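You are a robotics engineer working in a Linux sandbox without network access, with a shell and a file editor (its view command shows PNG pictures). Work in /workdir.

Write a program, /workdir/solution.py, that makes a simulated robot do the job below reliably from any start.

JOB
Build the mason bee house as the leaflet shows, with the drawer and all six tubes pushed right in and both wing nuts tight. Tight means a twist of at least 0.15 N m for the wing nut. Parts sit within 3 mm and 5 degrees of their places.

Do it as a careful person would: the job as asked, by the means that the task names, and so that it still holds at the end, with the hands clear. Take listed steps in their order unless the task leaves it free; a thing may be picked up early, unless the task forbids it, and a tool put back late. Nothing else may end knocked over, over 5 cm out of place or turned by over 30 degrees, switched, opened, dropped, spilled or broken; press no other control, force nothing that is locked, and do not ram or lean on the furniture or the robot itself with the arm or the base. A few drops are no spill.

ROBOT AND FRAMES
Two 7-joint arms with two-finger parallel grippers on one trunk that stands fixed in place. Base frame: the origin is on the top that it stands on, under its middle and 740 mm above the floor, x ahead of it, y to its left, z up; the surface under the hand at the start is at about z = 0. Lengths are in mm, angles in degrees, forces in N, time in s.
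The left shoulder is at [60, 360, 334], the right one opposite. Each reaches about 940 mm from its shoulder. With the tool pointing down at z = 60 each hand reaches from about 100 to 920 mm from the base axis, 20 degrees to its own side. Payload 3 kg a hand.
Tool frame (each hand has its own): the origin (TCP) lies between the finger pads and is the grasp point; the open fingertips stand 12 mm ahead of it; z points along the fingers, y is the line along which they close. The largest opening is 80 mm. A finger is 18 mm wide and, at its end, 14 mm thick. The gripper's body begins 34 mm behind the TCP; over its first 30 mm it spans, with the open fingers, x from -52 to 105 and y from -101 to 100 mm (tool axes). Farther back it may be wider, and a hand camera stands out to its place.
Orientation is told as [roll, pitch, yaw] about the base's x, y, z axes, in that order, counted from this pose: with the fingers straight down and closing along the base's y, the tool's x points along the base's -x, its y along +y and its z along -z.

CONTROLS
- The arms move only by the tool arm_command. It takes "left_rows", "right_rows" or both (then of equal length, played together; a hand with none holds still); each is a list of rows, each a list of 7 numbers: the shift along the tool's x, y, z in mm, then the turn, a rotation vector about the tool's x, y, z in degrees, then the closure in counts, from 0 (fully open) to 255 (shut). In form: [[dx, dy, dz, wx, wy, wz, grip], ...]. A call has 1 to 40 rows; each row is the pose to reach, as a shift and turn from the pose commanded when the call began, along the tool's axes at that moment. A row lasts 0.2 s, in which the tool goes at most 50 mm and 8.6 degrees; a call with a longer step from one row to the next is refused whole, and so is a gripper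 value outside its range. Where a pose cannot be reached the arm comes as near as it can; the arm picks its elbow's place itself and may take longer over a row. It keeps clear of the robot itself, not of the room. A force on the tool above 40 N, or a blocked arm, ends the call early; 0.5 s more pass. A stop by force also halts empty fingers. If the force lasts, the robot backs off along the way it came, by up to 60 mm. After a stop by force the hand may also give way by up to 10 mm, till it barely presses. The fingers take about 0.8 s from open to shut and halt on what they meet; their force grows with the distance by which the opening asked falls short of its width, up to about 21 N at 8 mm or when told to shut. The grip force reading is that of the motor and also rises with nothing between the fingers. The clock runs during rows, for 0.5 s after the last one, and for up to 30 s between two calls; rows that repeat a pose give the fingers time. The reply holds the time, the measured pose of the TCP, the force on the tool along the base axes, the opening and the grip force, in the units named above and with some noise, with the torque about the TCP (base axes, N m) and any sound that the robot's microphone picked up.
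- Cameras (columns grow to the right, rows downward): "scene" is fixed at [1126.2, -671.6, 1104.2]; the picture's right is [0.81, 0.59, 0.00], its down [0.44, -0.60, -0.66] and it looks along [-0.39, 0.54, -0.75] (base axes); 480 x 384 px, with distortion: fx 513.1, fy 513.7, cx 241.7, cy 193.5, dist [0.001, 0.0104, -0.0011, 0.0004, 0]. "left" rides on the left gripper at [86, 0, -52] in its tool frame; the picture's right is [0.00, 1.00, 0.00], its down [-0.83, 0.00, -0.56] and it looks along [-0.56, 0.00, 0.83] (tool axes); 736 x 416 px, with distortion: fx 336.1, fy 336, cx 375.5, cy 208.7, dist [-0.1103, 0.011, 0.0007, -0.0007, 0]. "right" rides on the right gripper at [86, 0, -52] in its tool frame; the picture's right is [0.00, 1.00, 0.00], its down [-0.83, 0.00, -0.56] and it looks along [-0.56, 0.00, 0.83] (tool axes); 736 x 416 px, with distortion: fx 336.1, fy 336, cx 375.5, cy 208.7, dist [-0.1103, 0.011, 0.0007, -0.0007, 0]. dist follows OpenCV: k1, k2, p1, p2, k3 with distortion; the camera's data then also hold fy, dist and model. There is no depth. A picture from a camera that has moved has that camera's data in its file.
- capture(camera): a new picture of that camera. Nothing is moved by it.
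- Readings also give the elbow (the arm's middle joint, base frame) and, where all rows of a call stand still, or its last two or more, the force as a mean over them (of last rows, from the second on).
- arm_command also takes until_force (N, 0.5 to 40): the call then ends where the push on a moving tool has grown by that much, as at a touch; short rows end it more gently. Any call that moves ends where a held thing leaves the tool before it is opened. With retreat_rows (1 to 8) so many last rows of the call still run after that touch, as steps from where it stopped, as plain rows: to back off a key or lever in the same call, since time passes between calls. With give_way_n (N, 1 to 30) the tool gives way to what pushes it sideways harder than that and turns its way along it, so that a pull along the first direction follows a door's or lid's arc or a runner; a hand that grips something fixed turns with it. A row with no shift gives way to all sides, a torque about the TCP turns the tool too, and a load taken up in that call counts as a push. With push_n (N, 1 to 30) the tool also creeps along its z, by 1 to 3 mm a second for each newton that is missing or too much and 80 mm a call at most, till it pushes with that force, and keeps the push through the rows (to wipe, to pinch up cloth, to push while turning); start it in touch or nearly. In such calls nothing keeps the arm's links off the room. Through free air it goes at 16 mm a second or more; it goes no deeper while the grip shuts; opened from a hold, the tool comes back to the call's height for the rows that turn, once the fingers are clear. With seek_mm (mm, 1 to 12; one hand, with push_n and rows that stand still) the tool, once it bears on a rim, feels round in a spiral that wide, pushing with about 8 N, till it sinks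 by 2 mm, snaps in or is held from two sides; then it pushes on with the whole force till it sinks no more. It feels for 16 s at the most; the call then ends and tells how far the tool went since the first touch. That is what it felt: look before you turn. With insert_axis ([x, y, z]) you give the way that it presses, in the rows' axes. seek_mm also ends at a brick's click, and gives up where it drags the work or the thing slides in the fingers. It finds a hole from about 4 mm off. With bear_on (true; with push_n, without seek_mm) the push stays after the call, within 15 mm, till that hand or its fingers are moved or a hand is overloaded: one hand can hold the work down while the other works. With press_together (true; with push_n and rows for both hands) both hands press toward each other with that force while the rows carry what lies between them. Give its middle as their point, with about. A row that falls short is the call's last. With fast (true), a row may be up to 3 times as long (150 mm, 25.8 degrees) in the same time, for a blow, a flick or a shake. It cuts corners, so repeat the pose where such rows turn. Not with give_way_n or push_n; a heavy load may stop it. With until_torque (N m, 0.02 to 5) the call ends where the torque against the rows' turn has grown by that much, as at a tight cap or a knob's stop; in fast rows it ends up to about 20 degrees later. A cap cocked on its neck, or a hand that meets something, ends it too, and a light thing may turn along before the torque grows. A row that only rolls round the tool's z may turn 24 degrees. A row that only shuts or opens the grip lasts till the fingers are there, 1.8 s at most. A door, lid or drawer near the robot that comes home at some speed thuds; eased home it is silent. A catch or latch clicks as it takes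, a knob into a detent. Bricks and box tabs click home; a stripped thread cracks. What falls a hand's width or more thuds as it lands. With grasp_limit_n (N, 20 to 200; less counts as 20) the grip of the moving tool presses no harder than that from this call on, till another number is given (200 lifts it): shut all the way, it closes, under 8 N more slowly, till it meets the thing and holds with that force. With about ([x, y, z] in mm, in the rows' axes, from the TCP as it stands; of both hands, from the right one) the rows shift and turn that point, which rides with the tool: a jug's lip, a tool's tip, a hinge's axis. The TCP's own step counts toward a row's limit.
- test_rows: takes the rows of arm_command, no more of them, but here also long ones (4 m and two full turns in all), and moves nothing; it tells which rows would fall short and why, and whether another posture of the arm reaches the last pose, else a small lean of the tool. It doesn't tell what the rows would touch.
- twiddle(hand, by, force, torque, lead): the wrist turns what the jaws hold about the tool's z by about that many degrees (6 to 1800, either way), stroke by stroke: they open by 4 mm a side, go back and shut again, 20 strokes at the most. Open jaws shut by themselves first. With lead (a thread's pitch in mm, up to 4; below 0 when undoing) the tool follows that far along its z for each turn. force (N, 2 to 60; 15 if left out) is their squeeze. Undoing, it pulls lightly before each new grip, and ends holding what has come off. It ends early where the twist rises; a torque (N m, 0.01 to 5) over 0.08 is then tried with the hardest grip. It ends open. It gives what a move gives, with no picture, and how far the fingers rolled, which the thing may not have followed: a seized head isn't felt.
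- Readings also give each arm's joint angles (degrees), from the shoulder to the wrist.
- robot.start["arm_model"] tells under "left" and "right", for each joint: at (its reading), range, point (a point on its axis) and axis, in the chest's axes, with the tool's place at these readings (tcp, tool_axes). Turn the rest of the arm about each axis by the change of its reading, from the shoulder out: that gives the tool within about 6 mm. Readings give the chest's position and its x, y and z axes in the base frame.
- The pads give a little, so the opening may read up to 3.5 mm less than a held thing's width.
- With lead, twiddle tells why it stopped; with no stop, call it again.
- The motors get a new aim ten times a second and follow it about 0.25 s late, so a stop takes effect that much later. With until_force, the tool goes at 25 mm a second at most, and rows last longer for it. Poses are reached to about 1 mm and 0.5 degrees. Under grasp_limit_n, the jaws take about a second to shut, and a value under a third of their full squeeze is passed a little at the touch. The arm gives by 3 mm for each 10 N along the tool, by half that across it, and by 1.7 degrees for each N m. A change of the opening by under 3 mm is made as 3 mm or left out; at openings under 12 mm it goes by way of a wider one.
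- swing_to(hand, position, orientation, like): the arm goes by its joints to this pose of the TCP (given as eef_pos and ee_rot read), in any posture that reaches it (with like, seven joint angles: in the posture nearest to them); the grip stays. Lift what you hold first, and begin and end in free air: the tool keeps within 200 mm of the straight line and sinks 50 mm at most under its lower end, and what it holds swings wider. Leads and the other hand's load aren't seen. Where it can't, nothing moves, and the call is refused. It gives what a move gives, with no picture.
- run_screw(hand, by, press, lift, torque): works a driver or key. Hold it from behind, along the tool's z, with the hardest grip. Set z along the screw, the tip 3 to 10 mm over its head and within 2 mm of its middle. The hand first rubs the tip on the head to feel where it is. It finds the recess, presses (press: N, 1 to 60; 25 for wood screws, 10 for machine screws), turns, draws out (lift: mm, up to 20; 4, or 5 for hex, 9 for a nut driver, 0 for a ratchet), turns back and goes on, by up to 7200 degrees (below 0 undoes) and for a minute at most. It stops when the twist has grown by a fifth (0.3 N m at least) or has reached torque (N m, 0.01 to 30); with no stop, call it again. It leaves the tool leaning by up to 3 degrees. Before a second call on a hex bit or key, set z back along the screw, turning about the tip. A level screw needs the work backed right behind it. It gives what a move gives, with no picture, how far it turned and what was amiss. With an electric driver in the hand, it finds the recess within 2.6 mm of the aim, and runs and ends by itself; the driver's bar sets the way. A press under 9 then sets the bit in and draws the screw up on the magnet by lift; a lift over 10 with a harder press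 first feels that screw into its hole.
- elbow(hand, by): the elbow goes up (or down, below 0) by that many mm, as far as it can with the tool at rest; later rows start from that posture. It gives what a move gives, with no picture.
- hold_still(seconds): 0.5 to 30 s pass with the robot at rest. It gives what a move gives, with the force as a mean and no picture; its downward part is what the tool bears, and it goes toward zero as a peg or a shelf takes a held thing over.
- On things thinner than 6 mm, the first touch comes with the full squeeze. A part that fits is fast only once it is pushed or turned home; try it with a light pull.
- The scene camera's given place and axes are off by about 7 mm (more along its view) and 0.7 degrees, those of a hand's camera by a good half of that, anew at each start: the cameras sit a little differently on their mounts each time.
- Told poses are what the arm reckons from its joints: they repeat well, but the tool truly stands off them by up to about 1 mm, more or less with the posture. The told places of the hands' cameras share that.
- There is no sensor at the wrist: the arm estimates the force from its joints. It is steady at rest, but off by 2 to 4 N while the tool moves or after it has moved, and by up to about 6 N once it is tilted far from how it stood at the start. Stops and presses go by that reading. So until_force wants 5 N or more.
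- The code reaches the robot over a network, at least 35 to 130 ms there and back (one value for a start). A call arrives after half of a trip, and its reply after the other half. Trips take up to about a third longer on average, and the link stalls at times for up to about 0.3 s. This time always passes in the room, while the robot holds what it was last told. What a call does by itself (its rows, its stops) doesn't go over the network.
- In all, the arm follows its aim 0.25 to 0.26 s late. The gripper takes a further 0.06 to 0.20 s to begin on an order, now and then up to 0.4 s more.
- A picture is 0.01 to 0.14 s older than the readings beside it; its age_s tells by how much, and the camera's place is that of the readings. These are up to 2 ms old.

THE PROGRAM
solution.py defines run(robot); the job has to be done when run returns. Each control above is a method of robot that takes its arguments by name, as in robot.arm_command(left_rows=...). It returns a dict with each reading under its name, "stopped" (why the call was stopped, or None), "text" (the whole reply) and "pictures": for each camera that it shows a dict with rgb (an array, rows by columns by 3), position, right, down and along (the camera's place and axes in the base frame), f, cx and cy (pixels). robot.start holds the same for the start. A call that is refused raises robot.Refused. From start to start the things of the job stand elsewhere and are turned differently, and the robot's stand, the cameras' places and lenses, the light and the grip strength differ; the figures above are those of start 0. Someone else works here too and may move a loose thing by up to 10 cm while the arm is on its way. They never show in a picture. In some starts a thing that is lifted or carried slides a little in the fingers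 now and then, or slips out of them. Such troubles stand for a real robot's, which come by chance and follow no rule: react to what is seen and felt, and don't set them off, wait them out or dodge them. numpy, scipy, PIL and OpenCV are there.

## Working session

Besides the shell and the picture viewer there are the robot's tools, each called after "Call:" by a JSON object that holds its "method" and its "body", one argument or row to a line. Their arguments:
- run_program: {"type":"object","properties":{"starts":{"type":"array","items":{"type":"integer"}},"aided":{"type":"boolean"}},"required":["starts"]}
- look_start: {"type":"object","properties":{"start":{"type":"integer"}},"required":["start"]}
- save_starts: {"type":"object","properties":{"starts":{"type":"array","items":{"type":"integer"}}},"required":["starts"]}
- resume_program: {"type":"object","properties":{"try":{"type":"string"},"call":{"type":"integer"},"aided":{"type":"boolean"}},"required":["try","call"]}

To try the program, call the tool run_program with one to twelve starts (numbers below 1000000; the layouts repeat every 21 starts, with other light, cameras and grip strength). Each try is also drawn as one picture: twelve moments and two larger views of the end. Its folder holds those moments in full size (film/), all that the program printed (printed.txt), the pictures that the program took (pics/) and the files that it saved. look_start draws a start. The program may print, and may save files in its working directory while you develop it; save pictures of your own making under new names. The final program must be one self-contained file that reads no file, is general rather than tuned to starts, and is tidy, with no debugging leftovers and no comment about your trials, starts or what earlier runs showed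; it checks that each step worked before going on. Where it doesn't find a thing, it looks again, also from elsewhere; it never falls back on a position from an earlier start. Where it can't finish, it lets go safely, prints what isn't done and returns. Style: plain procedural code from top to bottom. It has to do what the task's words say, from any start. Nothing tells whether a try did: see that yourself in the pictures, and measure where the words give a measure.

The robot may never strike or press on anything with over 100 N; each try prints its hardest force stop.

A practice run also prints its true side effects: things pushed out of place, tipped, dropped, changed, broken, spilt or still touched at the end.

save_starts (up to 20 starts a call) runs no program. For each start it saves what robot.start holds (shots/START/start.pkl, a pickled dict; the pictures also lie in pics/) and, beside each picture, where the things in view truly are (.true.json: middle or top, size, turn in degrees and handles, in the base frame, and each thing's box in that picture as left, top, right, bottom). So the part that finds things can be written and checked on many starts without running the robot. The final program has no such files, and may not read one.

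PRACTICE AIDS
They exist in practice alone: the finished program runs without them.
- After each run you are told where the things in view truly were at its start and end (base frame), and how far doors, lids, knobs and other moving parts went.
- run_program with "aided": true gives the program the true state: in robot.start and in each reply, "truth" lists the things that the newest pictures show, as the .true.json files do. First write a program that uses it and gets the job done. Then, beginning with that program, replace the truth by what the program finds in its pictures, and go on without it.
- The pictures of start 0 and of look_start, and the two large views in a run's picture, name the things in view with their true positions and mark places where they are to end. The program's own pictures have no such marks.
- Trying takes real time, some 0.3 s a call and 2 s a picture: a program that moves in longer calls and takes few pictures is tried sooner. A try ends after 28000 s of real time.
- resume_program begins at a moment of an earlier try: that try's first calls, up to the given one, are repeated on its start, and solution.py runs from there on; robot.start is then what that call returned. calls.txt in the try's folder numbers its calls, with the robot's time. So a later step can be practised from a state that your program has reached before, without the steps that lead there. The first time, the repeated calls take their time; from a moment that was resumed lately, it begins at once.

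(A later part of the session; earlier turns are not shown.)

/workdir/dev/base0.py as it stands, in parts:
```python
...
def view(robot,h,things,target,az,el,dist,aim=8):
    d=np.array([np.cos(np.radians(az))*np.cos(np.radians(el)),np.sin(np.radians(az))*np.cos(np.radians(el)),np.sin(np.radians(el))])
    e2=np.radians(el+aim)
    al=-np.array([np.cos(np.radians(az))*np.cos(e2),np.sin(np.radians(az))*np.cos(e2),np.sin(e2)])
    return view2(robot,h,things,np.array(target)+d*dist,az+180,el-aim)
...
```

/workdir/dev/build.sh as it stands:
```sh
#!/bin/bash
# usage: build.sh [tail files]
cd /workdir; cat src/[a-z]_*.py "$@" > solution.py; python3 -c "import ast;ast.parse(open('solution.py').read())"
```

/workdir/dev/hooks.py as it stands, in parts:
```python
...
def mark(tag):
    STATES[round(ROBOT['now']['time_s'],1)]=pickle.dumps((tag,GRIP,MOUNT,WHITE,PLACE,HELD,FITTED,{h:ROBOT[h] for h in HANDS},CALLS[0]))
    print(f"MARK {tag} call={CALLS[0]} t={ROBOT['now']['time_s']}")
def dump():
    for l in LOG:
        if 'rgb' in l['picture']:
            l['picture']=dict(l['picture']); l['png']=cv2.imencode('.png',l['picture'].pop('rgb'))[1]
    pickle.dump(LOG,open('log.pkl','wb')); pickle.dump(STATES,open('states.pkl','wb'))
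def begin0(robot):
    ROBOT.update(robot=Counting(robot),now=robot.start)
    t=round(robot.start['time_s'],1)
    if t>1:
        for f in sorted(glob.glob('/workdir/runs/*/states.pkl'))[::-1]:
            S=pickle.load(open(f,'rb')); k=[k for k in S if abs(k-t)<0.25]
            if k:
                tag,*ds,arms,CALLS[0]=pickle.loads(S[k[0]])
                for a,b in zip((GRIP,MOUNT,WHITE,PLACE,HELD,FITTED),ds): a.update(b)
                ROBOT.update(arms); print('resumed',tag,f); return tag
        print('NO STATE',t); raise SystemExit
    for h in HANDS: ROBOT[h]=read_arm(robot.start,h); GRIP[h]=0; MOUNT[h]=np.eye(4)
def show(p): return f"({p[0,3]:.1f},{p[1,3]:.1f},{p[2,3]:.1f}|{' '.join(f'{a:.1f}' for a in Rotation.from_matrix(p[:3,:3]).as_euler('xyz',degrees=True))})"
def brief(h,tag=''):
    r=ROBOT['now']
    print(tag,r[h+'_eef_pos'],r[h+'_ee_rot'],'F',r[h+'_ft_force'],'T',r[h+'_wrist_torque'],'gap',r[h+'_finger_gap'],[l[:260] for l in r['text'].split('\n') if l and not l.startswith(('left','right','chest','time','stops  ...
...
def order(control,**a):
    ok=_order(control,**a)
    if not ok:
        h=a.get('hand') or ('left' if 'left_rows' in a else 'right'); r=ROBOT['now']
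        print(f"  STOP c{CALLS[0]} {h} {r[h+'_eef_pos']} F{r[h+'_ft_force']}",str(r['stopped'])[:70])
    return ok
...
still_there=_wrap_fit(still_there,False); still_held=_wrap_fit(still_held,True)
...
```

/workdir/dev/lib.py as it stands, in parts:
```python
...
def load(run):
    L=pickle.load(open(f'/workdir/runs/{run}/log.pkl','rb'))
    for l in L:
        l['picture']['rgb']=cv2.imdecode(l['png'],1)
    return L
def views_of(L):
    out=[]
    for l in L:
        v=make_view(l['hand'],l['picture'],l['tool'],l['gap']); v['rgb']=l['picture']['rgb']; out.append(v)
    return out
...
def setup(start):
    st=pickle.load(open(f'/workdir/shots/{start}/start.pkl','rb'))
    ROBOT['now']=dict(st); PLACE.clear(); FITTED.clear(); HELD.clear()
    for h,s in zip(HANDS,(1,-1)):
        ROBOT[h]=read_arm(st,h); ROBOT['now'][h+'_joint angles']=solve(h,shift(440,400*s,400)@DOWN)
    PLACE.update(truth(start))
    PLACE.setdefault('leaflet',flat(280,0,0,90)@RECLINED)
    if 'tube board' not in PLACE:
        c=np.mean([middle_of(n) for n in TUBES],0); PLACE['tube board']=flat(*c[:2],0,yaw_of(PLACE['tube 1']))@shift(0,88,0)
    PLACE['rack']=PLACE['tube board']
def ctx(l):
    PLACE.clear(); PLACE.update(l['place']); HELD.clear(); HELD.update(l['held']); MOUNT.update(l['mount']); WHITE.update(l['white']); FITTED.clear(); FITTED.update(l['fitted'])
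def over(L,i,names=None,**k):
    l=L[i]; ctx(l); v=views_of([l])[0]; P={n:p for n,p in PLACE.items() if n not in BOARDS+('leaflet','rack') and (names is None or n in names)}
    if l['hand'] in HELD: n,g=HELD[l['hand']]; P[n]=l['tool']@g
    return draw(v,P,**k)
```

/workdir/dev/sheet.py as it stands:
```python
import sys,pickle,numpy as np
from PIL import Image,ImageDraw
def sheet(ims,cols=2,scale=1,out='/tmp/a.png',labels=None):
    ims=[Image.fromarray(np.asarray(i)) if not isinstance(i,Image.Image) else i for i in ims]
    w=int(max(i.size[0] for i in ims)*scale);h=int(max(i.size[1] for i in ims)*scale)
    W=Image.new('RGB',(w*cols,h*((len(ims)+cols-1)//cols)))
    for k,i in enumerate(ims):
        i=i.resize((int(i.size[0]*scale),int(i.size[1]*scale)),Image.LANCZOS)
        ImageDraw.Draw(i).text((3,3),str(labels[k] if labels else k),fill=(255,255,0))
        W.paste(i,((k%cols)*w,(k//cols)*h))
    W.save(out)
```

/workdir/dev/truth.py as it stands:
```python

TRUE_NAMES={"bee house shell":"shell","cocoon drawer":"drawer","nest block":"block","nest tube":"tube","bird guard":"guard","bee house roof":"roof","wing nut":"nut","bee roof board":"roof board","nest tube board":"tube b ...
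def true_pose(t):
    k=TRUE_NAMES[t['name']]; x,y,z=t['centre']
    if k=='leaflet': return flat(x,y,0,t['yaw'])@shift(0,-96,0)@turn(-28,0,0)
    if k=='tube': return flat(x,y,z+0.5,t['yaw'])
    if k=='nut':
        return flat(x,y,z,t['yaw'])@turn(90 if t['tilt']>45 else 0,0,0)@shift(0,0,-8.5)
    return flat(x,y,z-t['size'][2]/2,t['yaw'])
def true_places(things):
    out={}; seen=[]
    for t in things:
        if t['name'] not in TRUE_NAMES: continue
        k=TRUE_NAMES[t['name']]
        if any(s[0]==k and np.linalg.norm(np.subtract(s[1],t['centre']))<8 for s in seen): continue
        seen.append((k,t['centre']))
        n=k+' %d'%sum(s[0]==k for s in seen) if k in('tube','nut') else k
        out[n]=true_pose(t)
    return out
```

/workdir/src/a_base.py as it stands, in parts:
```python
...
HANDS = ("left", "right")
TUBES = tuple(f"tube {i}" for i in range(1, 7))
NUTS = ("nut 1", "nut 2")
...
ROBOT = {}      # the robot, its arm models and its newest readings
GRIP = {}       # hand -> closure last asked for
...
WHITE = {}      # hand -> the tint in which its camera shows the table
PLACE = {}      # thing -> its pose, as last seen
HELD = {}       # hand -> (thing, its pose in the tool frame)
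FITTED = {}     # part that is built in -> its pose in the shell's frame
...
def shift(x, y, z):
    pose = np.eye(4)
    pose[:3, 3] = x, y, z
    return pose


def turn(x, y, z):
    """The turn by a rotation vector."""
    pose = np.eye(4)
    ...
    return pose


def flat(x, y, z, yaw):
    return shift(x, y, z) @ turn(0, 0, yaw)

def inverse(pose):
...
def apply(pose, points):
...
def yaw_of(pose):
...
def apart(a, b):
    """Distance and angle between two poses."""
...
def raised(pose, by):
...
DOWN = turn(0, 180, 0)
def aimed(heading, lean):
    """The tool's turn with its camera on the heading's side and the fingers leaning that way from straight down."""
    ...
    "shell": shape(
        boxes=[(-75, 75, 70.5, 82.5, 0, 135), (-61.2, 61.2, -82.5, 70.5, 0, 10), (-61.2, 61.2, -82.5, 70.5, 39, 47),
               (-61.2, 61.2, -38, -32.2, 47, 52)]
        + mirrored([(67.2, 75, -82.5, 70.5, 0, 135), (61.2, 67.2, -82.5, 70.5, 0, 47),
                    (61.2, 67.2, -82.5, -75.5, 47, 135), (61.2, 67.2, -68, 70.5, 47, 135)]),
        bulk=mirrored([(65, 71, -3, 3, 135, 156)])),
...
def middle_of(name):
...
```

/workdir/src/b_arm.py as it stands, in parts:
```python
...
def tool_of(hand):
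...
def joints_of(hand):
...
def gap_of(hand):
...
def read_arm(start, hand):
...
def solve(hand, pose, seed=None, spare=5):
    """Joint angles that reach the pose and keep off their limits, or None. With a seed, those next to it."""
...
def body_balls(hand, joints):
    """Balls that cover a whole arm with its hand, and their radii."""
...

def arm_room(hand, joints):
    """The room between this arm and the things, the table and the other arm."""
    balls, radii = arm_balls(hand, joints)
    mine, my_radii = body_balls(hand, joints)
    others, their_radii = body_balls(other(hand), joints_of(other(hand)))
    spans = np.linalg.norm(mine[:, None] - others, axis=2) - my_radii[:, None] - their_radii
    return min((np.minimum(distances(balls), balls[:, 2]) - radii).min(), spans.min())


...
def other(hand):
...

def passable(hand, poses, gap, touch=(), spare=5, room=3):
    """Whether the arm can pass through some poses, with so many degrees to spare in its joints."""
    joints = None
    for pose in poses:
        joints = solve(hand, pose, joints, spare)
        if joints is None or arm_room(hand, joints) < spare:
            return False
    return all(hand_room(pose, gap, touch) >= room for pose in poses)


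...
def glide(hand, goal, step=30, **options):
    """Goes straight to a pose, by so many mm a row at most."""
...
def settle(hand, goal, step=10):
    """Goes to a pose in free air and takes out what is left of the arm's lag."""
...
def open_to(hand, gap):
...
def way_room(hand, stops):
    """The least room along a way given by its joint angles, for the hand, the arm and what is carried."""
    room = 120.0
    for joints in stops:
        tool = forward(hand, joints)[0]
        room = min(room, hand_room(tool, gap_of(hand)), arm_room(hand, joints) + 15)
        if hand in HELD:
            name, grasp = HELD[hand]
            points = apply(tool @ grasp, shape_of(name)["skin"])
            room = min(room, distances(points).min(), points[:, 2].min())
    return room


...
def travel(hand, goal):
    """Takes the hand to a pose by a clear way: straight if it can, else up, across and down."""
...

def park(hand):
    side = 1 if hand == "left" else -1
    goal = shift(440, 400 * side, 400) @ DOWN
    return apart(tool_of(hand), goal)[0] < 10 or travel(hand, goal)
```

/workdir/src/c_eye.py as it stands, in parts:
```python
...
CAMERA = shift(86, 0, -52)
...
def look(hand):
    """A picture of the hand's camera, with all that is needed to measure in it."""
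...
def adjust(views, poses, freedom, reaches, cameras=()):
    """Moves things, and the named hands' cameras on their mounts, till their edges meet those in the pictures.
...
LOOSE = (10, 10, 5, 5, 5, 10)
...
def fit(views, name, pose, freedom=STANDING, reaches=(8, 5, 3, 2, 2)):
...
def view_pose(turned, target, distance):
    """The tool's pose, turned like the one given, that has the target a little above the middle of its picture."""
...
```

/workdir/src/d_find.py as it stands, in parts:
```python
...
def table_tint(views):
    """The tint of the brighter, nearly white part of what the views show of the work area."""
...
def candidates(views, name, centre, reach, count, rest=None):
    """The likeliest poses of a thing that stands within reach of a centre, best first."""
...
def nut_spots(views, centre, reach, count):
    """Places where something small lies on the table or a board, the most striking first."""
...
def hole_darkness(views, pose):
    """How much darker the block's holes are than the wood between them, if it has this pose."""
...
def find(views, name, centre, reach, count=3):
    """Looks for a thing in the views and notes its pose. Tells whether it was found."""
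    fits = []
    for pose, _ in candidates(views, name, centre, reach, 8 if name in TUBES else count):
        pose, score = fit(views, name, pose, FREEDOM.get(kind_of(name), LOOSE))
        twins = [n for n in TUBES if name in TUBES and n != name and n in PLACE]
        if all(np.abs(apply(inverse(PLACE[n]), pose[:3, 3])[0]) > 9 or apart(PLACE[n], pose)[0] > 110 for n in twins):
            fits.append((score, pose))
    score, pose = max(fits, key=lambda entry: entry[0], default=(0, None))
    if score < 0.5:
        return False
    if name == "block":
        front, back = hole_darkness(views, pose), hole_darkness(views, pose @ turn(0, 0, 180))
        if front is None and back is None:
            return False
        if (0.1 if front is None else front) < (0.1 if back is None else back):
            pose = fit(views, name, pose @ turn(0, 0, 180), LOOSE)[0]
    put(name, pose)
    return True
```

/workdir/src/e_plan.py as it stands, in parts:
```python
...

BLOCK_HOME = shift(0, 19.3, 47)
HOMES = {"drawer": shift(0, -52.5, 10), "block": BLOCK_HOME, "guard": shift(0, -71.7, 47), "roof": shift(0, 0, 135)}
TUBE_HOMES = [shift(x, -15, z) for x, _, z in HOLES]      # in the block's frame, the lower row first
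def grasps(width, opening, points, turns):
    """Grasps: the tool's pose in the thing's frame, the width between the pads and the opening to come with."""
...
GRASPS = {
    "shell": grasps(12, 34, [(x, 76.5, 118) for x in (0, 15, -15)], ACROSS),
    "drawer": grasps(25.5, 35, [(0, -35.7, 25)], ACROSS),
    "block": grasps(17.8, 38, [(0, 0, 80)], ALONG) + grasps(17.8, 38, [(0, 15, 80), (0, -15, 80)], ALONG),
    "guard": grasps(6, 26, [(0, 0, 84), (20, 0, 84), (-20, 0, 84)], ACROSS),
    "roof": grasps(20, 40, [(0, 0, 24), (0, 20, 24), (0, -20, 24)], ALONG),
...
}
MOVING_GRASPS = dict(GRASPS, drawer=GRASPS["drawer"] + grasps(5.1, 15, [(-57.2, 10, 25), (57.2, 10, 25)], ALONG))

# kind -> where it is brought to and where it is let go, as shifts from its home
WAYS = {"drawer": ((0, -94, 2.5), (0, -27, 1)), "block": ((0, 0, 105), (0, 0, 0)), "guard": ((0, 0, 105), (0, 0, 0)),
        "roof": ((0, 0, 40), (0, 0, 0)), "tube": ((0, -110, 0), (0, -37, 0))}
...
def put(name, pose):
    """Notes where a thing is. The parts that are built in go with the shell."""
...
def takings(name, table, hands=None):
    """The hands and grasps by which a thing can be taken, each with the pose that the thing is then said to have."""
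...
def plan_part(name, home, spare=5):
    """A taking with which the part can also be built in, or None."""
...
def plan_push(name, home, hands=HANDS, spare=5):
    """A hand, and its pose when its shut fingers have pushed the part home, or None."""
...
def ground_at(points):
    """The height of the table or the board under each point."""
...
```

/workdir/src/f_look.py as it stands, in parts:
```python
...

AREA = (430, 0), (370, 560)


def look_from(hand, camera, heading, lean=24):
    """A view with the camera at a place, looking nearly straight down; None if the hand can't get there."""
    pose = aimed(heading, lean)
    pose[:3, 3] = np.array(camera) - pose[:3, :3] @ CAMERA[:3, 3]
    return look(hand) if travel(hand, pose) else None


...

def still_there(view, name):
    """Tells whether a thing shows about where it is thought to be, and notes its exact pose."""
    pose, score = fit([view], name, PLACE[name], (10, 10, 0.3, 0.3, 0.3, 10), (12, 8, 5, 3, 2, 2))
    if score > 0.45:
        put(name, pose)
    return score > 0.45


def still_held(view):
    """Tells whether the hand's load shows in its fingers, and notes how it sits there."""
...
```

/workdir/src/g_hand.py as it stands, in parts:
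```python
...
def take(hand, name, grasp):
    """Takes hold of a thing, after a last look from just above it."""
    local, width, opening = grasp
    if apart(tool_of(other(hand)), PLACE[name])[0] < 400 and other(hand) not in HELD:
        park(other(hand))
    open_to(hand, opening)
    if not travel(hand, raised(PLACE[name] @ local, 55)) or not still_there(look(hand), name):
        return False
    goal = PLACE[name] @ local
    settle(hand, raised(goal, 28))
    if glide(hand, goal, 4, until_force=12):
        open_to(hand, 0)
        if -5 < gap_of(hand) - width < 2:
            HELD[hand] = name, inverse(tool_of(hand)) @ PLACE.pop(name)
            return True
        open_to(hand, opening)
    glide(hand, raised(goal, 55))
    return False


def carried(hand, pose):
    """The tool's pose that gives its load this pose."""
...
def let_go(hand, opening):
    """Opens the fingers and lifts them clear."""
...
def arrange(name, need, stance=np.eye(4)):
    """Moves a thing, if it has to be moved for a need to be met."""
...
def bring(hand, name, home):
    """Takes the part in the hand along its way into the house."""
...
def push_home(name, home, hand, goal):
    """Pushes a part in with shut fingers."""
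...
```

View /tmp/a.png

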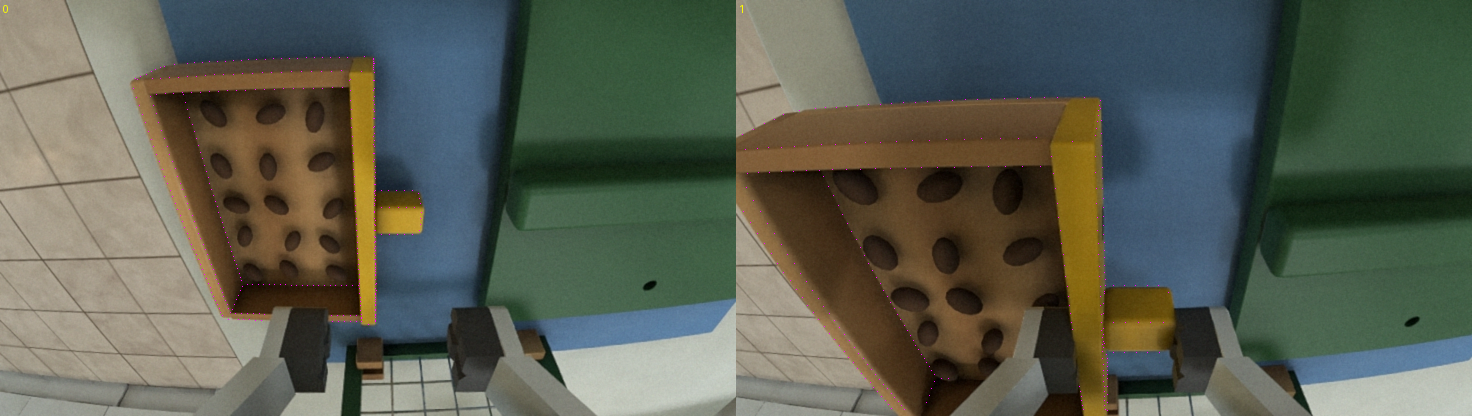

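```bash
cd /workdir; python3 - <<'EOF'
s=open('src/f_look.py').read()
a=s.index('def look_from'); b=s.index('def still_there')
s=s[:a]+'''OVERVIEW = (470, 230, 180), (480, 200, 90), (480, 170, -90)
SECOND_OVERVIEW = (380, 330, 180), (420, 60, 135), (560, 260, 135)


def overviews(spots):
    """Views of the whole table. Each free hand takes its camera to the spots on its own side."""
    views = []
    for hand, side in zip(HANDS, (1, -1)):
        if hand not in HELD:
            make_way(hand)
            open_to(hand, 80)
            for x, y, heading in spots:
                pose = aimed(heading * side, 24)
                pose[:3, 3] = (x, y * side, 440) - pose[:3, :3] @ CAMERA[:3, 3]
                if travel(hand, pose):
                    views.append(look(hand))
            park(hand)
    return views


def views_round(spot, distance=380, count=3):
    """Views of a spot from several sides, taken by a free hand."""
    views = []
    for hand in sorted(HANDS, key=lambda h: np.linalg.norm(ROBOT[h]["points"][0] - spot)):
        if hand in HELD or views:
            continue
        make_way(hand)
        open_to(hand, 80)
        for heading in (180, 60, -60, 120, -120, 0):
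            pose = view_pose(aimed(heading, 15), spot, distance)
            if len(views) < count and passable(hand, [pose], 80, room=15) and travel(hand, pose):
                views.append(look(hand))
    return views


def search(name, views, centre, reach):
    """Finds a thing in the views at hand, else from nearer by, else in new views of the whole table."""
    if views:
        if find(views, name, centre, reach):
            return True
        centre = candidates(views, name, centre, reach, 1)[0][0][:2, 3]
    if find(views_round(np.r_[centre, 30]), name, centre, (170, 170)):
        return True
    return find(overviews(OVERVIEW + SECOND_OVERVIEW), name, *AREA)


def find_again(name):
    return search(name, [], middle_of(name)[:2], None)


def survey():
    """Finds everything on the table, and how the cameras sit on their mounts."""
    views = overviews(OVERVIEW)
    for hand in HANDS:
        WHITE[hand] = table_tint([view for view in views if view["hand"] == hand])
    for name in ("shell", "roof", "block", "drawer"):
        PLACE[name] = candidates(views, name, *AREA, 1)[0][0]
    PLACE.update(adjust(views, PLACE, (5, 5, 2, 2, 2, 3), (12, 12, 8, 5, 3, 2, 2), HANDS))
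    if not all(search(name, views, *AREA) for name in ("leaflet", "shell", "roof", "guard", "block", "drawer", *TUBES)):
        return False
    tubes = np.mean([middle_of(name) for name in TUBES], 0)
    if not (search("tube board", views, tubes[:2], (110, 110))
            and search("roof board", views, middle_of("guard")[:2], (190, 190))):
        return False
    if apply(inverse(PLACE["tube board"]), tubes)[1] > 0:
        PLACE["tube board"] = PLACE["tube board"] @ turn(0, 0, 180)
    PLACE["rack"] = PLACE["tube board"]
    PLACE.update(zip(TUBES, sorted((PLACE[name] for name in TUBES), key=lambda at: -apart(at, PLACE["shell"])[0])))
    for name, (spot, _) in zip(NUTS, nut_spots(views, *AREA, 2)):
        PLACE[name] = shift(*spot[:2], ground_at(spot[None])[0])
    return True


'''+s[b:]
s=s.replace('(370, 560)\n\n\nOVERVIEW','(370, 560)\nOVERVIEW')
open('src/f_look.py','w').write(s)
s=open('src/b_arm.py').read()
s+='''

def make_way(hand):
    """Parks the other hand, unless it holds something."""
    if other(hand) not in HELD and other(hand) != ROBOT.get("steadying"):
        park(other(hand))
'''
open('src/b_arm.py','w').write(s)
s=open('src/d_find.py').read()
s=s.replace('''    fits = []
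    for pose, _ in candidates''','''    fits = []
    for pose, _ in [] if not views else candidates''')
open('src/d_find.py','w').write(s)
s=open('src/g_hand.py').read()
s=s.replace('''    if apart(tool_of(other(hand)), PLACE[name])[0] < 400 and other(hand) not in HELD:
        park(other(hand))
''','''    make_way(hand)
''')
s+='''

def holds(hand):
    """Whether the hand still has its load. If not, it is noted as lying below, and the hand goes up."""
    if hand in HELD and gap_of(hand) < 1.5:
        name, grasp = HELD.pop(hand)
        pose = tool_of(hand) @ grasp
        put(name, flat(*pose[:2, 3], 4, yaw_of(pose)))
        glide(hand, raised(tool_of(hand), 80), 15)
    return hand in HELD


def build_in(name, home):
    """Takes a part and brings it into the house. Gives the hand that did it, or None."""
    for _ in range(4):
        plan = plan_part(name, home)
        if plan is None:
            return None
        hand, grasp, PLACE[name] = plan
        if take(hand, name, grasp):
            if bring(hand, name, home):
                let_go(hand, grasp[2])
                return hand
            order("hold_still", seconds=1)
            if holds(hand):
                return None
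        if not find_again(name):
            return None
    return None
'''
open('src/g_hand.py','w').write(s)
EOF
cat > dev/t1.py <<'EOF'
def run(robot):
    tag=begin0(robot)
    try:
        if not tag:
            survey(); mark('survey')
        arrange('drawer',lambda spare:any(takings('drawer',GRASPS)))
        arrange('shell',drawer_goes_in)
        hand=build_in('drawer',HOMES['drawer'])
        if not hand: return
        still_there(look(hand),'drawer')
        p=plan_push('drawer',HOMES['drawer'],(hand,other(hand)))
        push_home('drawer',HOMES['drawer'],*p); v=look(p[0]); FITTED['drawer']=HOMES['drawer']; put('shell',PLACE['shell']); still_there(v,'shell'); still_there(v,'drawer'); mark('drawer')
        arrange('shell',rest_goes_in); mark('shell')
        hand=build_in('block',HOMES['block'])
        if not hand: return
        v=look(hand); still_there(v,'block'); still_there(v,'shell')
        FITTED['block']=inverse(PLACE['shell'])@PLACE['block']; print(show(FITTED['block'])); mark('block')
    finally: dump()
EOF
dev/build.sh dev/hooks.py dev/t1.py
```

```text
(no output)
```

Call:
{"method": "run_program", "body": {
  "starts": [9,10]
}}

```text
start 9: the program ran to its end; ended at 195 s after 129 calls; force stops 0; side effects: none; picture: runs/009_start9/film.png
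truly, at the start (base frame, mm): bee house shell middle [479.0, -21.0, 78.0], turned 77.0 degrees; cocoon drawer middle [664.0, 189.0, 21.0], turned -94.0 degrees; nest block middle [417.0, -355.0, 50.0], turned -91.0 degrees; nest tube middle [633.0, -355.0, 22.0], turned 90.0 degrees; nest tube middle [633.0, -323.0, 22.0], turned 90.0 degrees; nest tube middle [633.0, -291.0, 22.0], turned 90.0 degrees; nest tube middle [633.0, -259.0, 22.0], turned 90.0 degrees; nest tube middle [633.0, -227.0, 22.0], turned 90.0 degrees; nest tube middle [633.0, -195.0, 22.0], turned 90.0 degrees; bird guard middle [595.0, 310.0, 52.0], turned 180.0 degrees; bee house roof middle [484.0, 185.0, 22.0], turned 90.0 degrees; wing nut middle [475.0, -144.0, 7.0], turned -19.0 degrees; wing nut middle [418.0, -174.0, 15.0], turned -91.0 degrees; nest tube board middle [545.0, -275.0, 11.0], turned 90.0 degrees; bee roof board middle [545.0, 210.0, 13.0], turned 90.0 degrees
truly, at the end (base frame, mm): bee house shell middle [478.0, -20.0, 78.0], turned 77.0 degrees; cocoon drawer middle [529.0, -33.0, 25.0], turned 77.0 degrees; nest block middle [417.0, -355.0, 50.0], turned -91.0 degrees; nest tube middle [633.0, -355.0, 22.0], turned 90.0 degrees; nest tube middle [633.0, -323.0, 22.0], turned 90.0 degrees; nest tube middle [633.0, -291.0, 22.0], turned 90.0 degrees; nest tube middle [633.0, -259.0, 22.0], turned 90.0 degrees; nest tube middle [633.0, -227.0, 22.0], turned 90.0 degrees; nest tube middle [633.0, -195.0, 22.0], turned 90.0 degrees; bird guard middle [595.0, 310.0, 52.0], turned 180.0 degrees; bee house roof middle [484.0, 185.0, 22.0], turned 90.0 degrees; wing nut middle [475.0, -144.0, 7.0], turned -19.0 degrees; wing nut middle [418.0, -174.0, 15.0], turned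 -91.0 degrees; nest tube board middle [545.0, -275.0, 11.0], turned 90.0 degrees; bee roof board middle [545.0, 210.0, 13.0], turned 90.0 degrees; bee house leaflet middle [186.0, 49.0, 133.0], turned 94.0 degrees
find(block) -> False c23
find(block) -> False c33
MARK survey call=75 t=117.4
  v21 drawer (0.3,-0.9,-0.2|0.1 -0.1 -0.1) 0.80
  v22 held drawer (-0.0,0.0,0.0|-0.0 0.2 -0.0) 0.71
  v23 held drawer (0.0,-0.4,-1.6|1.0 0.2 0.0) 0.71
  v23 shell (-0.4,-0.2,0.2|-0.3 -0.0 -0.3) 0.71
  v24 held drawer (-0.1,0.3,0.0|0.1 -0.0 0.0) 0.70
  v24 shell (-0.4,-0.4,0.0|-0.1 0.0 0.5) 0.81
bring(left,drawer) -> True c117
  v25 drawer (-0.3,2.1,-0.1|-0.0 0.1 -0.2) 0.83
push_home(drawer,left) -> True c127
  v26 shell (2.2,1.6,-0.3|0.5 0.1 -0.7) 0.47
  v26 drawer (-0.7,0.6,-0.1|-0.1 0.0 0.7) 0.88
MARK drawer call=129 t=194.5
MARK shell call=129 t=194.5

start 10: the program ran to its end; ended at 124 s after 79 calls; force stops 0; side effects: none; picture: runs/009_start10/film.png
truly, at the start (base frame, mm): bee house shell middle [478.0, -36.0, 78.0], turned 93.0 degrees; cocoon drawer middle [665.0, 136.0, 21.0], turned -109.0 degrees; nest block middle [399.0, -319.0, 50.0], turned -56.0 degrees; nest tube middle [633.0, -355.0, 22.0], turned 90.0 degrees; nest tube middle [633.0, -323.0, 22.0], turned 90.0 degrees; nest tube middle [633.0, -291.0, 22.0], turned 90.0 degrees; nest tube middle [633.0, -259.0, 22.0], turned 90.0 degrees; nest tube middle [633.0, -227.0, 22.0], turned 90.0 degrees; nest tube middle [633.0, -195.0, 22.0], turned 90.0 degrees; bird guard middle [595.0, 310.0, 52.0], turned 180.0 degrees; bee house roof middle [484.0, 185.0, 22.0], turned 90.0 degrees; wing nut middle [550.0, -142.0, 7.0], turned 7.0 degrees; wing nut middle [406.0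, -196.0, 15.0], turned -39.0 degrees; nest tube board middle [545.0, -275.0, 11.0], turned 90.0 degrees; bee house leaflet middle [199.0, 55.0, 133.0], turned 92.0 degrees; bee roof board middle [545.0, 210.0, 13.0], turned 90.0 degrees
truly, at the end (base frame, mm): bee house shell middle [476.0, -36.0, 78.0], turned 94.0 degrees; cocoon drawer middle [528.0, -33.0, 25.0], turned 94.0 degrees; nest block middle [399.0, -319.0, 50.0], turned -56.0 degrees; nest tube middle [633.0, -355.0, 22.0], turned 90.0 degrees; nest tube middle [633.0, -323.0, 22.0], turned 90.0 degrees; nest tube middle [633.0, -291.0, 22.0], turned 90.0 degrees; nest tube middle [633.0, -259.0, 22.0], turned 90.0 degrees; nest tube middle [633.0, -227.0, 22.0], turned 90.0 degrees; nest tube middle [633.0, -195.0, 22.0], turned 90.0 degrees; bird guard middle [595.0, 310.0, 52.0], turned 180.0 degrees; bee house roof middle [484.0, 185.0, 22.0], turned 90.0 degrees; wing nut middle [550.0, -142.0, 7.0], turned 7.0 degrees; wing nut middle [406.0, -196.0, 15.0], turned -39.0 degrees; bee roof board middle [545.0, 210.0, 13.0], turned 90.0 degrees; nest tube board middle [545.0, -275.0, 11.0], turned 90.0 degrees; bee house leaflet middle [199.0, 55.0, 133.0], turned 92.0 degrees
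MARK survey call=25 t=40.1
  v6 drawer (-0.4,0.2,-0.8|-0.0 0.3 0.0) 0.78
  v7 held drawer (-0.0,-0.7,0.0|-0.0 0.2 0.1) 0.71
  v8 held drawer (0.2,0.5,-0.4|1.2 -0.1 -0.6) 0.67
  v8 shell (0.4,-1.8,0.0|-0.0 0.1 0.1) 0.69
  v9 held drawer (0.0,0.1,0.3|-0.0 0.0 -0.0) 0.67
  v9 shell (-0.6,0.1,0.0|-0.0 0.1 0.1) 0.71
bring(left,drawer) -> True c67
  v10 drawer (0.5,2.2,-0.1|-0.3 -0.2 0.7) 0.79
push_home(drawer,left) -> True c77
  v11 shell LOST(0.0,0.0,0.0|0.0 0.0 0.0) 0.28
  v11 drawer LOST(0.0,0.0,0.0|0.0 0.0 0.0) 0.00
MARK drawer call=79 t=123.7
MARK shell call=79 t=123.7
```

```bash
cd /workdir; python3 - <<'EOF'
exec(open('/workdir/dev/lib.py').read())
L=load('009_start9'); V=views_of(L); ctx(L[8])
for p,s in candidates(V[6:9],'block',(417,-355),(170,170),3):
    q,a=fit(V[6:9],'block',p,LOOSE); print(show(q),s,a,hole_darkness(V[6:9],q),hole_darkness(V[6:9],q@turn(0,0,180)))
ctx(L[25]); print(show(inverse(PLACE['shell'])@fit([V[25]],'drawer',PLACE['drawer'],LOOSE)[0]))
M=load('009_start10')
sheet([over(L,6,['block']),over(L,7,['block']),over(L,24,['shell']),over(L,25,['shell','drawer']),over(L,26,['shell','drawer']),over(M,11,['shell','drawer'])],2)
EOF
```

```text
(417.9,-354.6,6.9|-0.6 -0.1 89.4) 1.0997088 0.89514035 None None
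(432.2,-354.7,6.6|0.2 -0.1 89.4) 0.73476565 0.50025654 None None
(400.4,-354.3,6.7|0.8 -0.3 89.5) 0.6332885 0.38119316 None None
(-0.6,-77.9,10.8|-0.0 0.1 -0.3)
```

View /tmp/a.png

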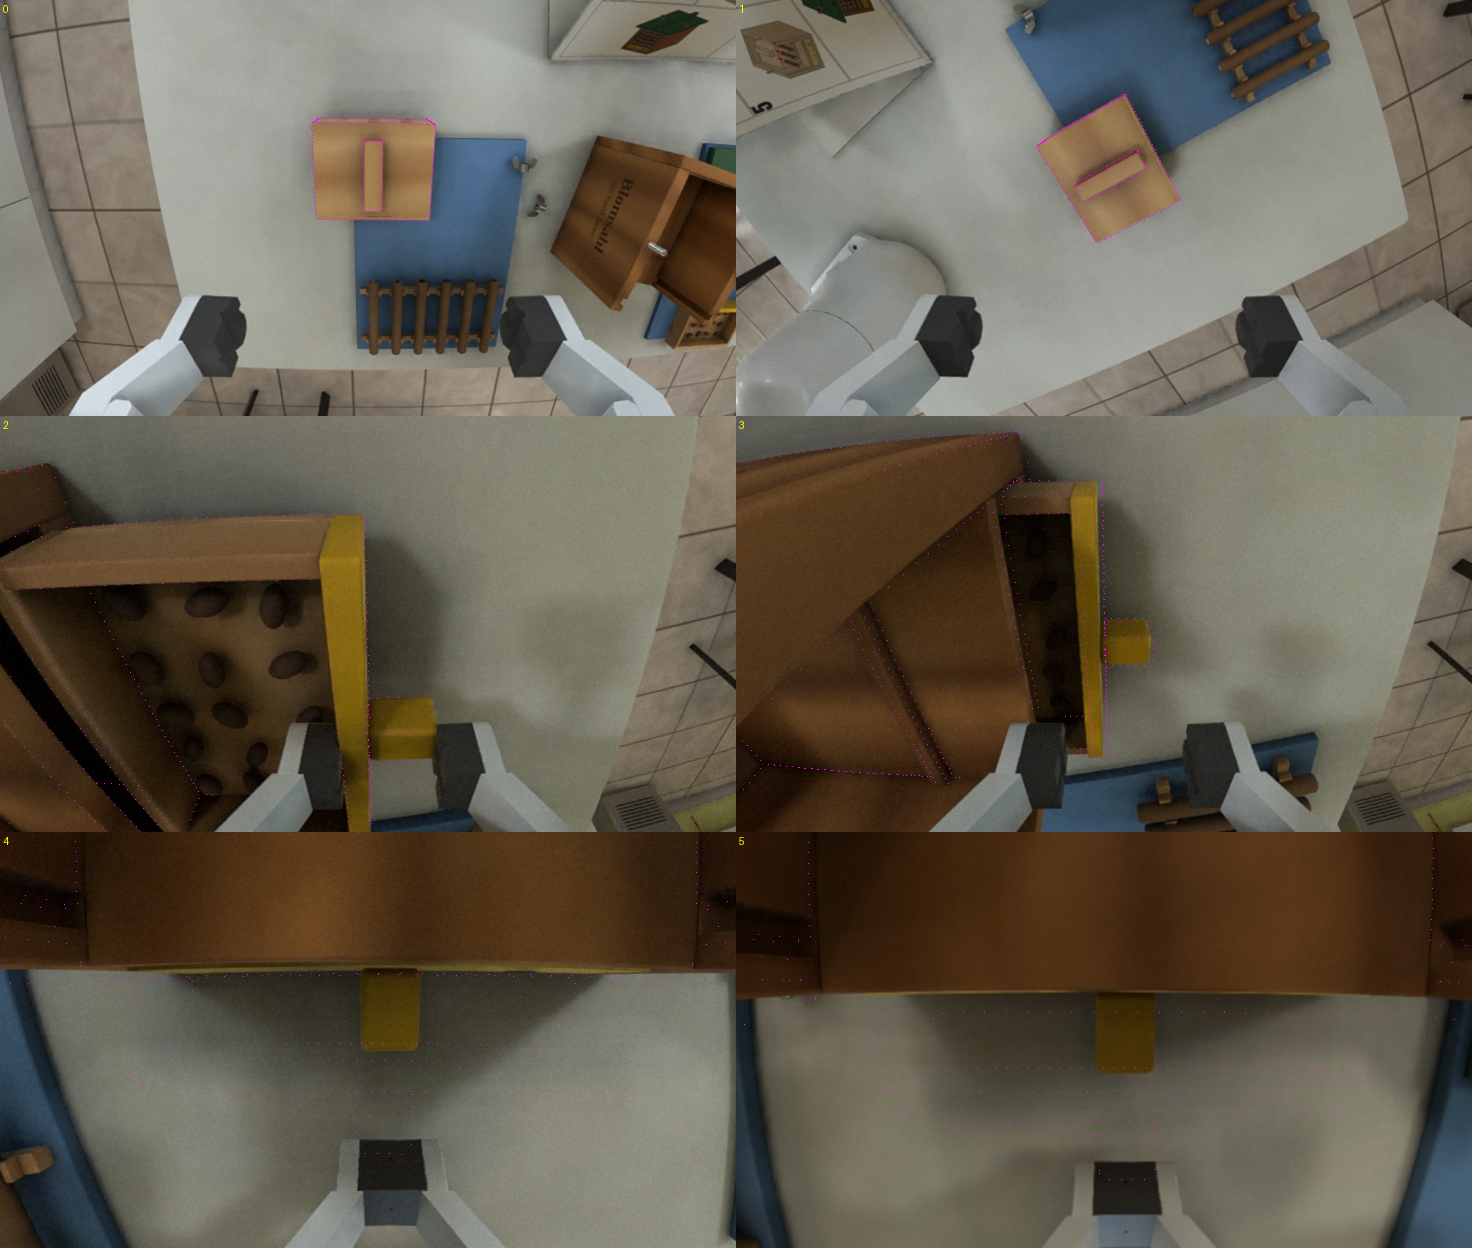

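```bash
cd /workdir; python3 - <<'EOF'
s=open('src/b_arm.py').read()
s=s.replace('''def arm_room(hand, joints):
    """The room between this arm and the things, the table and the other arm."""''','''def arm_room(hand, joints, other_joints):
    """The room between this arm and the things, the table and the other arm."""''')
s=s.replace("body_balls(other(hand), joints_of(other(hand)))","body_balls(other(hand), other_joints)")
s=s.replace('''    joints = None
    for pose in poses:
        joints = solve(hand, pose, joints, spare)
        if joints is None or arm_room(hand, joints) < spare:''','''    joints, waiting = None, joints_of(other(hand)) if busy(other(hand)) else ROBOT[other(hand)]["parked"]
    for pose in poses:
        joints = solve(hand, pose, joints, spare)
        if joints is None or arm_room(hand, joints, waiting) < spare:''')
s=s.replace("arm_room(hand, joints) + 15)","arm_room(hand, joints, joints_of(other(hand))) + 15)")
s=s.replace('''def passable(''','''def busy(hand):
    return hand in HELD or ROBOT.get("steadying") == hand


def passable(''')
s=s[:s.index('def park(')]+'''PARKED = {"left": shift(400, 450, 420) @ DOWN, "right": shift(400, -450, 420) @ DOWN}


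def park(hand):
    return apart(tool_of(hand), PARKED[hand])[0] < 10 or travel(hand, PARKED[hand])


def make_way(hand):
    """Parks the other hand, unless it is busy."""
    if not busy(other(hand)):
        park(other(hand))
'''
open('src/b_arm.py','w').write(s)
s=open('src/f_look.py').read()
s=s.replace("view_pose(aimed(heading, 15), spot, distance)","view_pose(aimed(heading, 0), spot, distance)")
s=s.replace("if hand not in HELD:","if not busy(hand):").replace("if hand in HELD or views:","if busy(hand) or views:")
s=s.replace('''def still_there''','''def front_view(hand, distance=230):
    """A view down on the house's front, by this hand if it can get there, or None."""
    target = apply(PLACE["shell"], (0, -70, 70))
    for hand in (hand, other(hand)):
        for heading, lean in ((90, 58), (90, 45), (-90, 15), (0, 25), (180, 25)):
            pose = view_pose(PLACE["shell"] @ aimed(heading, lean), target, distance)
            if not busy(hand) and passable(hand, [pose], gap_of(hand), room=12):
                make_way(hand)
                if travel(hand, pose):
                    return look(hand)
    return None


def still_there''')
open('src/f_look.py','w').write(s)
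s=open('src/e_plan.py').read()
s=s.replace('"drawer": shift(0, -52.5, 10)','"drawer": shift(0, -52.5, 11.7)').replace('((0, -94, 2.5), (0, -27, 1))','((0, -94, 1.8), (0, -27, 0.6))')
open('src/e_plan.py','w').write(s)
s=open('src/a_base.py').read()
s=s.replace("(-61.2, 61.2, -82.5, 70.5, 0, 10)","(-61.2, 61.2, -82.5, 70.5, 0, 11)")
open('src/a_base.py','w').write(s)
s=open('dev/hooks.py').read()
s=s.replace("ROBOT[h]=read_arm(robot.start,h); GRIP[h]=0;","ROBOT[h]=read_arm(robot.start,h); ROBOT[h]['parked']=solve(h,PARKED[h]); GRIP[h]=0;")
open('dev/hooks.py','w').write(s)
s=open('dev/lib.py').read()
s=s.replace("ROBOT['now'][h+'_joint angles']=solve(h,shift(440,400*s,400)@DOWN)","ROBOT[h]['parked']=ROBOT['now'][h+'_joint angles']=solve(h,PARKED[h])")
open('dev/lib.py','w').write(s)
s=open('dev/t1.py').read()
s=s.replace("v=look(p[0]); FITTED","v=front_view(p[0]); FITTED").replace("v=look(hand); still_there(v,'block'); still_there(v,'shell')","v=front_view(hand); still_there(v,'shell'); still_there(v,'block')")
open('dev/t1.py','w').write(s)
EOF
dev/build.sh dev/hooks.py dev/t1.py
```

```text
(no output)
```

Call:
{"method": "run_program", "body": {
  "starts": [10]
}}

```text
start 10: the program ran to its end; ended at 223 s after 152 calls; force stops 0; side effects: none; picture: runs/010_start10/film.png
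truly, at the start (base frame, mm): bee house shell middle [478.0, -36.0, 78.0], turned 93.0 degrees; cocoon drawer middle [665.0, 136.0, 21.0], turned -109.0 degrees; nest block middle [399.0, -319.0, 50.0], turned -56.0 degrees; nest tube middle [633.0, -355.0, 22.0], turned 90.0 degrees; nest tube middle [633.0, -323.0, 22.0], turned 90.0 degrees; nest tube middle [633.0, -291.0, 22.0], turned 90.0 degrees; nest tube middle [633.0, -259.0, 22.0], turned 90.0 degrees; nest tube middle [633.0, -227.0, 22.0], turned 90.0 degrees; nest tube middle [633.0, -195.0, 22.0], turned 90.0 degrees; bird guard middle [595.0, 310.0, 52.0], turned 180.0 degrees; bee house roof middle [484.0, 185.0, 22.0], turned 90.0 degrees; wing nut middle [550.0, -142.0, 7.0], turned 7.0 degrees; wing nut middle [406.0, -196.0, 15.0], turned -39.0 degrees; nest tube board middle [545.0, -275.0, 11.0], turned 90.0 degrees; bee house leaflet middle [199.0, 55.0, 133.0], turned 92.0 degrees; bee roof board middle [545.0, 210.0, 13.0], turned 90.0 degrees
truly, at the end (base frame, mm): bee house shell middle [466.0, -39.0, 78.0], turned 15.0 degrees; cocoon drawer middle [480.0, -90.0, 25.0], turned 15.0 degrees; nest block middle [461.0, -20.0, 90.0], turned 15.0 degrees; nest tube middle [633.0, -355.0, 22.0], turned 90.0 degrees; nest tube middle [633.0, -323.0, 22.0], turned 90.0 degrees; nest tube middle [633.0, -291.0, 22.0], turned 90.0 degrees; nest tube middle [633.0, -259.0, 22.0], turned 90.0 degrees; nest tube middle [633.0, -227.0, 22.0], turned 90.0 degrees; nest tube middle [633.0, -195.0, 22.0], turned 90.0 degrees; bird guard middle [595.0, 310.0, 52.0], turned 180.0 degrees; bee house roof middle [484.0, 185.0, 22.0], turned 90.0 degrees; wing nut middle [547.0, -147.0, 7.0],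 turned 11.0 degrees; wing nut middle [408.0, -197.0, 15.0], turned -39.0 degrees; nest tube board middle [545.0, -275.0, 11.0], turned 90.0 degrees; kitchen scale middle [280.0, 700.0, 169.0], turned -90.0 degrees; bee house leaflet middle [199.0, 55.0, 133.0], turned 92.0 degrees
MARK survey call=25 t=39.9
  v6 drawer (0.2,0.0,-0.7|-0.0 0.3 0.0) 0.81
  v7 held drawer (-0.3,-0.4,-0.3|0.2 0.2 0.1) 0.67
  v8 held drawer (0.5,0.7,0.3|0.9 0.0 -0.5) 0.70
  v8 shell (0.4,-0.7,-0.1|0.1 0.0 -0.1) 0.61
  v9 held drawer (0.2,0.1,-0.4|0.0 -0.1 0.0) 0.71
  v9 shell (-0.0,0.1,-0.1|0.1 0.0 0.0) 0.73
bring(left,drawer) -> True c67
  v10 drawer (1.3,1.1,-0.1|-0.4 -0.3 0.6) 0.67
push_home(drawer,left) -> True c77
  v11 shell (-1.5,3.4,-0.5|0.1 0.1 0.2) 0.79
  v11 drawer (0.7,-0.4,0.0|-0.3 -0.0 -0.0) 0.85
MARK drawer call=81 t=131.2
  v12 shell (1.6,-0.4,0.5|-0.4 -0.1 -0.1) 0.92
  v13 shell (-0.8,2.0,-1.1|0.1 0.2 0.1) 0.92
move(shell,right) -> True c101
MARK shell call=101 t=162.1
  v14 block (0.1,0.8,-0.1|0.0 -0.4 0.0) 0.94
  v15 held block (-0.9,0.5,0.2|0.2 -0.1 -0.1) 0.92
  v16 held block (0.9,0.2,0.1|0.0 -0.0 0.1) 0.94
  v16 shell (-0.9,0.2,-0.1|0.1 -0.0 0.0) 0.92
  v17 held block (0.0,0.2,-0.3|0.0 -0.1 -0.0) 0.93
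  v17 shell (0.0,0.1,-0.1|0.1 0.0 -0.0) 0.83
bring(right,block) -> True c145
  v18 shell (0.6,-0.1,-0.1|0.1 0.0 0.0) 0.90
  v18 block (0.3,-0.0,-0.1|0.3 0.3 0.0) 0.96
(0.7,19.8,47.6|0.3 -0.1 -0.0)
MARK block call=152 t=223.3
```

```bash
cd /workdir; python3 - <<'EOF'
s=open('src/e_plan.py').read()
s=s.replace('shift(0, 19.3, 47)','shift(0, 19.5, 47.7)').replace('shift(0, -71.7, 47)','shift(0, -71.7, 47.7)')
s=s.replace('''MOVING_GRASPS =''','''STEADYING = {"shell": grasps(13.8, 30, [(-68.1, 55, 129), (68.1, 55, 129)], [(90, -12), (90, 0), (-90, 12), (-90, 0)])}
MOVING_GRASPS =''')
open('src/e_plan.py','w').write(s)
s=open('src/a_base.py').read()
s=s.replace("(-61.2, 61.2, -82.5, 70.5, 39, 47)","(-61.2, 61.2, -82.5, 70.5, 40, 47.5)").replace("-32.2, 47, 52)","-32.2, 47.5, 52.5)").replace("(61.2, 67.2, -82.5, 70.5, 0, 47)","(61.2, 67.2, -82.5, 70.5, 0, 47.5)").replace("-75.5, 47, 135)","-75.5, 47.5, 135)").replace("70.5, 47, 135)","70.5, 47.5, 135)").replace("70.5, 0, 11)","70.5, 0, 11.5)")
open('src/a_base.py','w').write(s)
s=open('src/g_hand.py').read()
s+='''

def steady(hand):
    """Lets a hand hold the shell by a side wall."""
    for _, grasp, _ in takings("shell", STEADYING, (hand,)):
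        if take(hand, "shell", grasp):
            put("shell", tool_of(hand) @ HELD.pop(hand)[1])
            ROBOT["steadying"] = hand
            return True
        return False
    return False
'''
open('src/g_hand.py','w').write(s)
EOF
cat > dev/t2.py <<'EOF'
def run(robot):
    tag=begin0(robot)
    try:
        print(steady('left')); brief('left')
        h='right'; v=front_view(h); still_there(v,'shell'); still_there(v,'block'); FITTED['block']=inverse(PLACE['shell'])@PLACE['block']; print(show(FITTED['block']))
        n='tube 1'; home=FITTED['block']@TUBE_HOMES[0]
        hand,grasp,PLACE[n]=plan_part(n,home); print(hand,show(grasp[0]))
        take(h,n,grasp); brief(h)
        glide(h,raised(tool_of(h),30),8); still_held(look(h)); print(show(inverse(HELD[h][1])))
        H=PLACE['shell']@home
        travel(h,carried(h,H@shift(0,-110,0))); settle(h,carried(h,H@shift(0,-100,0)))
        v=look(h); still_held(v); print('shell',show(inverse(PLACE['shell'])@fit([v],'shell',PLACE['shell'])[0])); mark('tube')
        for dx,dz in ((0,0),(1,0),(-1,0),(0,1),(0,-1),(2,0),(-2,0),(0,2),(0,-2)):
            settle(h,carried(h,H@shift(dx,-99,dz))); f0=np.array(ROBOT['now']['right_ft_force'])
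            ok=glide(h,carried(h,H@shift(dx,-87,dz)),1.5,until_force=7)
            order('hold_still',seconds=0.5)
            print(dx,dz,ok,show(inverse(H)@tool_of(h)@HELD[h][1]),np.round((np.array(ROBOT['now']['right_ft_force'])-f0)@H[:3,:3],1))
            glide(h,carried(h,H@shift(dx,-100,dz)),4)
            still_held(look(h))
    finally: dump()
EOF
dev/build.sh dev/hooks.py dev/t2.py
```

```text
(no output)
```

Call:
{"method": "resume_program", "body": {
  "try": "runs/010_start10",
  "call": 152
}}

```text
start 10: the program crashed; ended at 263 s after 31 calls; force stops 0; side effects: bee shell is still touched; picture: runs/011_start10/film.png
truly, at the start (base frame, mm): bee house shell middle [478.0, -36.0, 78.0], turned 93.0 degrees; cocoon drawer middle [665.0, 136.0, 21.0], turned -109.0 degrees; nest block middle [399.0, -319.0, 50.0], turned -56.0 degrees; nest tube middle [633.0, -355.0, 22.0], turned 90.0 degrees; nest tube middle [633.0, -323.0, 22.0], turned 90.0 degrees; nest tube middle [633.0, -291.0, 22.0], turned 90.0 degrees; nest tube middle [633.0, -259.0, 22.0], turned 90.0 degrees; nest tube middle [633.0, -227.0, 22.0], turned 90.0 degrees; nest tube middle [633.0, -195.0, 22.0], turned 90.0 degrees; bird guard middle [595.0, 310.0, 52.0], turned 180.0 degrees; bee house roof middle [484.0, 185.0, 22.0], turned 90.0 degrees; wing nut middle [550.0, -142.0, 7.0], turned 7.0 degrees; wing nut middle [406.0, -196.0, 15.0], turned -39.0 degrees; nest tube board middle [545.0, -275.0, 11.0], turned 90.0 degrees; bee house leaflet middle [199.0, 55.0, 133.0], turned 92.0 degrees; bee roof board middle [545.0, 210.0, 13.0], turned 90.0 degrees
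truly, at the end (base frame, mm): bee house shell middle [466.0, -38.0, 78.0], turned 15.0 degrees; cocoon drawer middle [480.0, -89.0, 25.0], turned 15.0 degrees; nest block middle [462.0, -19.0, 90.0], turned 15.0 degrees; nest tube middle [631.0, -355.0, 22.0], turned 90.0 degrees; nest tube middle [632.0, -323.0, 22.0], turned 90.0 degrees; nest tube middle [632.0, -291.0, 22.0], turned 90.0 degrees; nest tube middle [632.0, -259.0, 22.0], turned 90.0 degrees; nest tube middle [632.0, -227.0, 22.0], turned 90.0 degrees; nest tube middle [632.0, -195.0, 22.0], turned 90.0 degrees; bird guard middle [595.0, 310.0, 52.0], turned 180.0 degrees; bee house roof middle [484.0, 185.0, 22.0], turned 90.0 degrees; wing nut middle [547.0, -147.0, 7.0], turned 11.0 degrees; wing nut middle [407.0, -196.0, 15.0], turned -39.0 degrees; nest tube board middle [544.0, -275.0, 11.0], turned 90.0 degrees; bee house leaflet middle [199.0, 55.0, 133.0], turned 92.0 degrees; bee roof board middle [545.0, 210.0, 13.0], turned 90.0 degrees
resumed block /workdir/runs/010_start10/states.pkl
  v0 shell (0.5,-0.3,-0.9|-0.3 -0.0 0.1) 0.97
True
 [386.3, -2.3, 128.0] [-0.1, -12.3, -75.0] F [-0.5, 0.6, 1.8] T [-0.18, 0.26, -0.23] gap 14.0 []
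  v1 shell (-0.5,0.2,0.4|0.2 0.1 0.1) 0.88
  v1 block (0.1,0.3,0.2|0.2 0.0 -0.1) 0.93
(0.8,20.0,47.8|0.5 -0.1 -0.1)
right (0.0,-54.0,2.5|180.0 -33.0 90.0)
  v2 tube 1 (4.8,-0.4,0.1|0.0 -0.0 -1.2) 0.52
  STOP c179 right [690.4, -353.6, 23.1] F[2.4, 0.2, 0.4] stopped in row 8 (right hand): the force on the tool changed by as muc
take(right,tube 1) -> False c180
 [689.0, -353.6, 70.6] [0.1, 31.1, -0.1] F [2.4, -1.9, -0.8] T [0.1, 0.24, 0.03] gap 18.9 []
Traceback (most recent call last):
  File "solution.py", line 1364, in run
    glide(h,raised(tool_of(h),30),8); still_held(look(h)); print(show(inverse(HELD[h][1])))
                                      ~~~~~~~~~~^^^^^^^^^
  File "solution.py", line 1342, in g
    b=get().copy(); ok=f(view,*a); n=HELD[view['hand']][0] if held else a[0]
      ~~~^^
  File "solution.py", line 1341, in <lambda>
    get=lambda: HELD[view['hand']][1] if held else PLACE[a[0]]
                ~~~~^^^^^^^^^^^^^^
KeyError: 'right'
```

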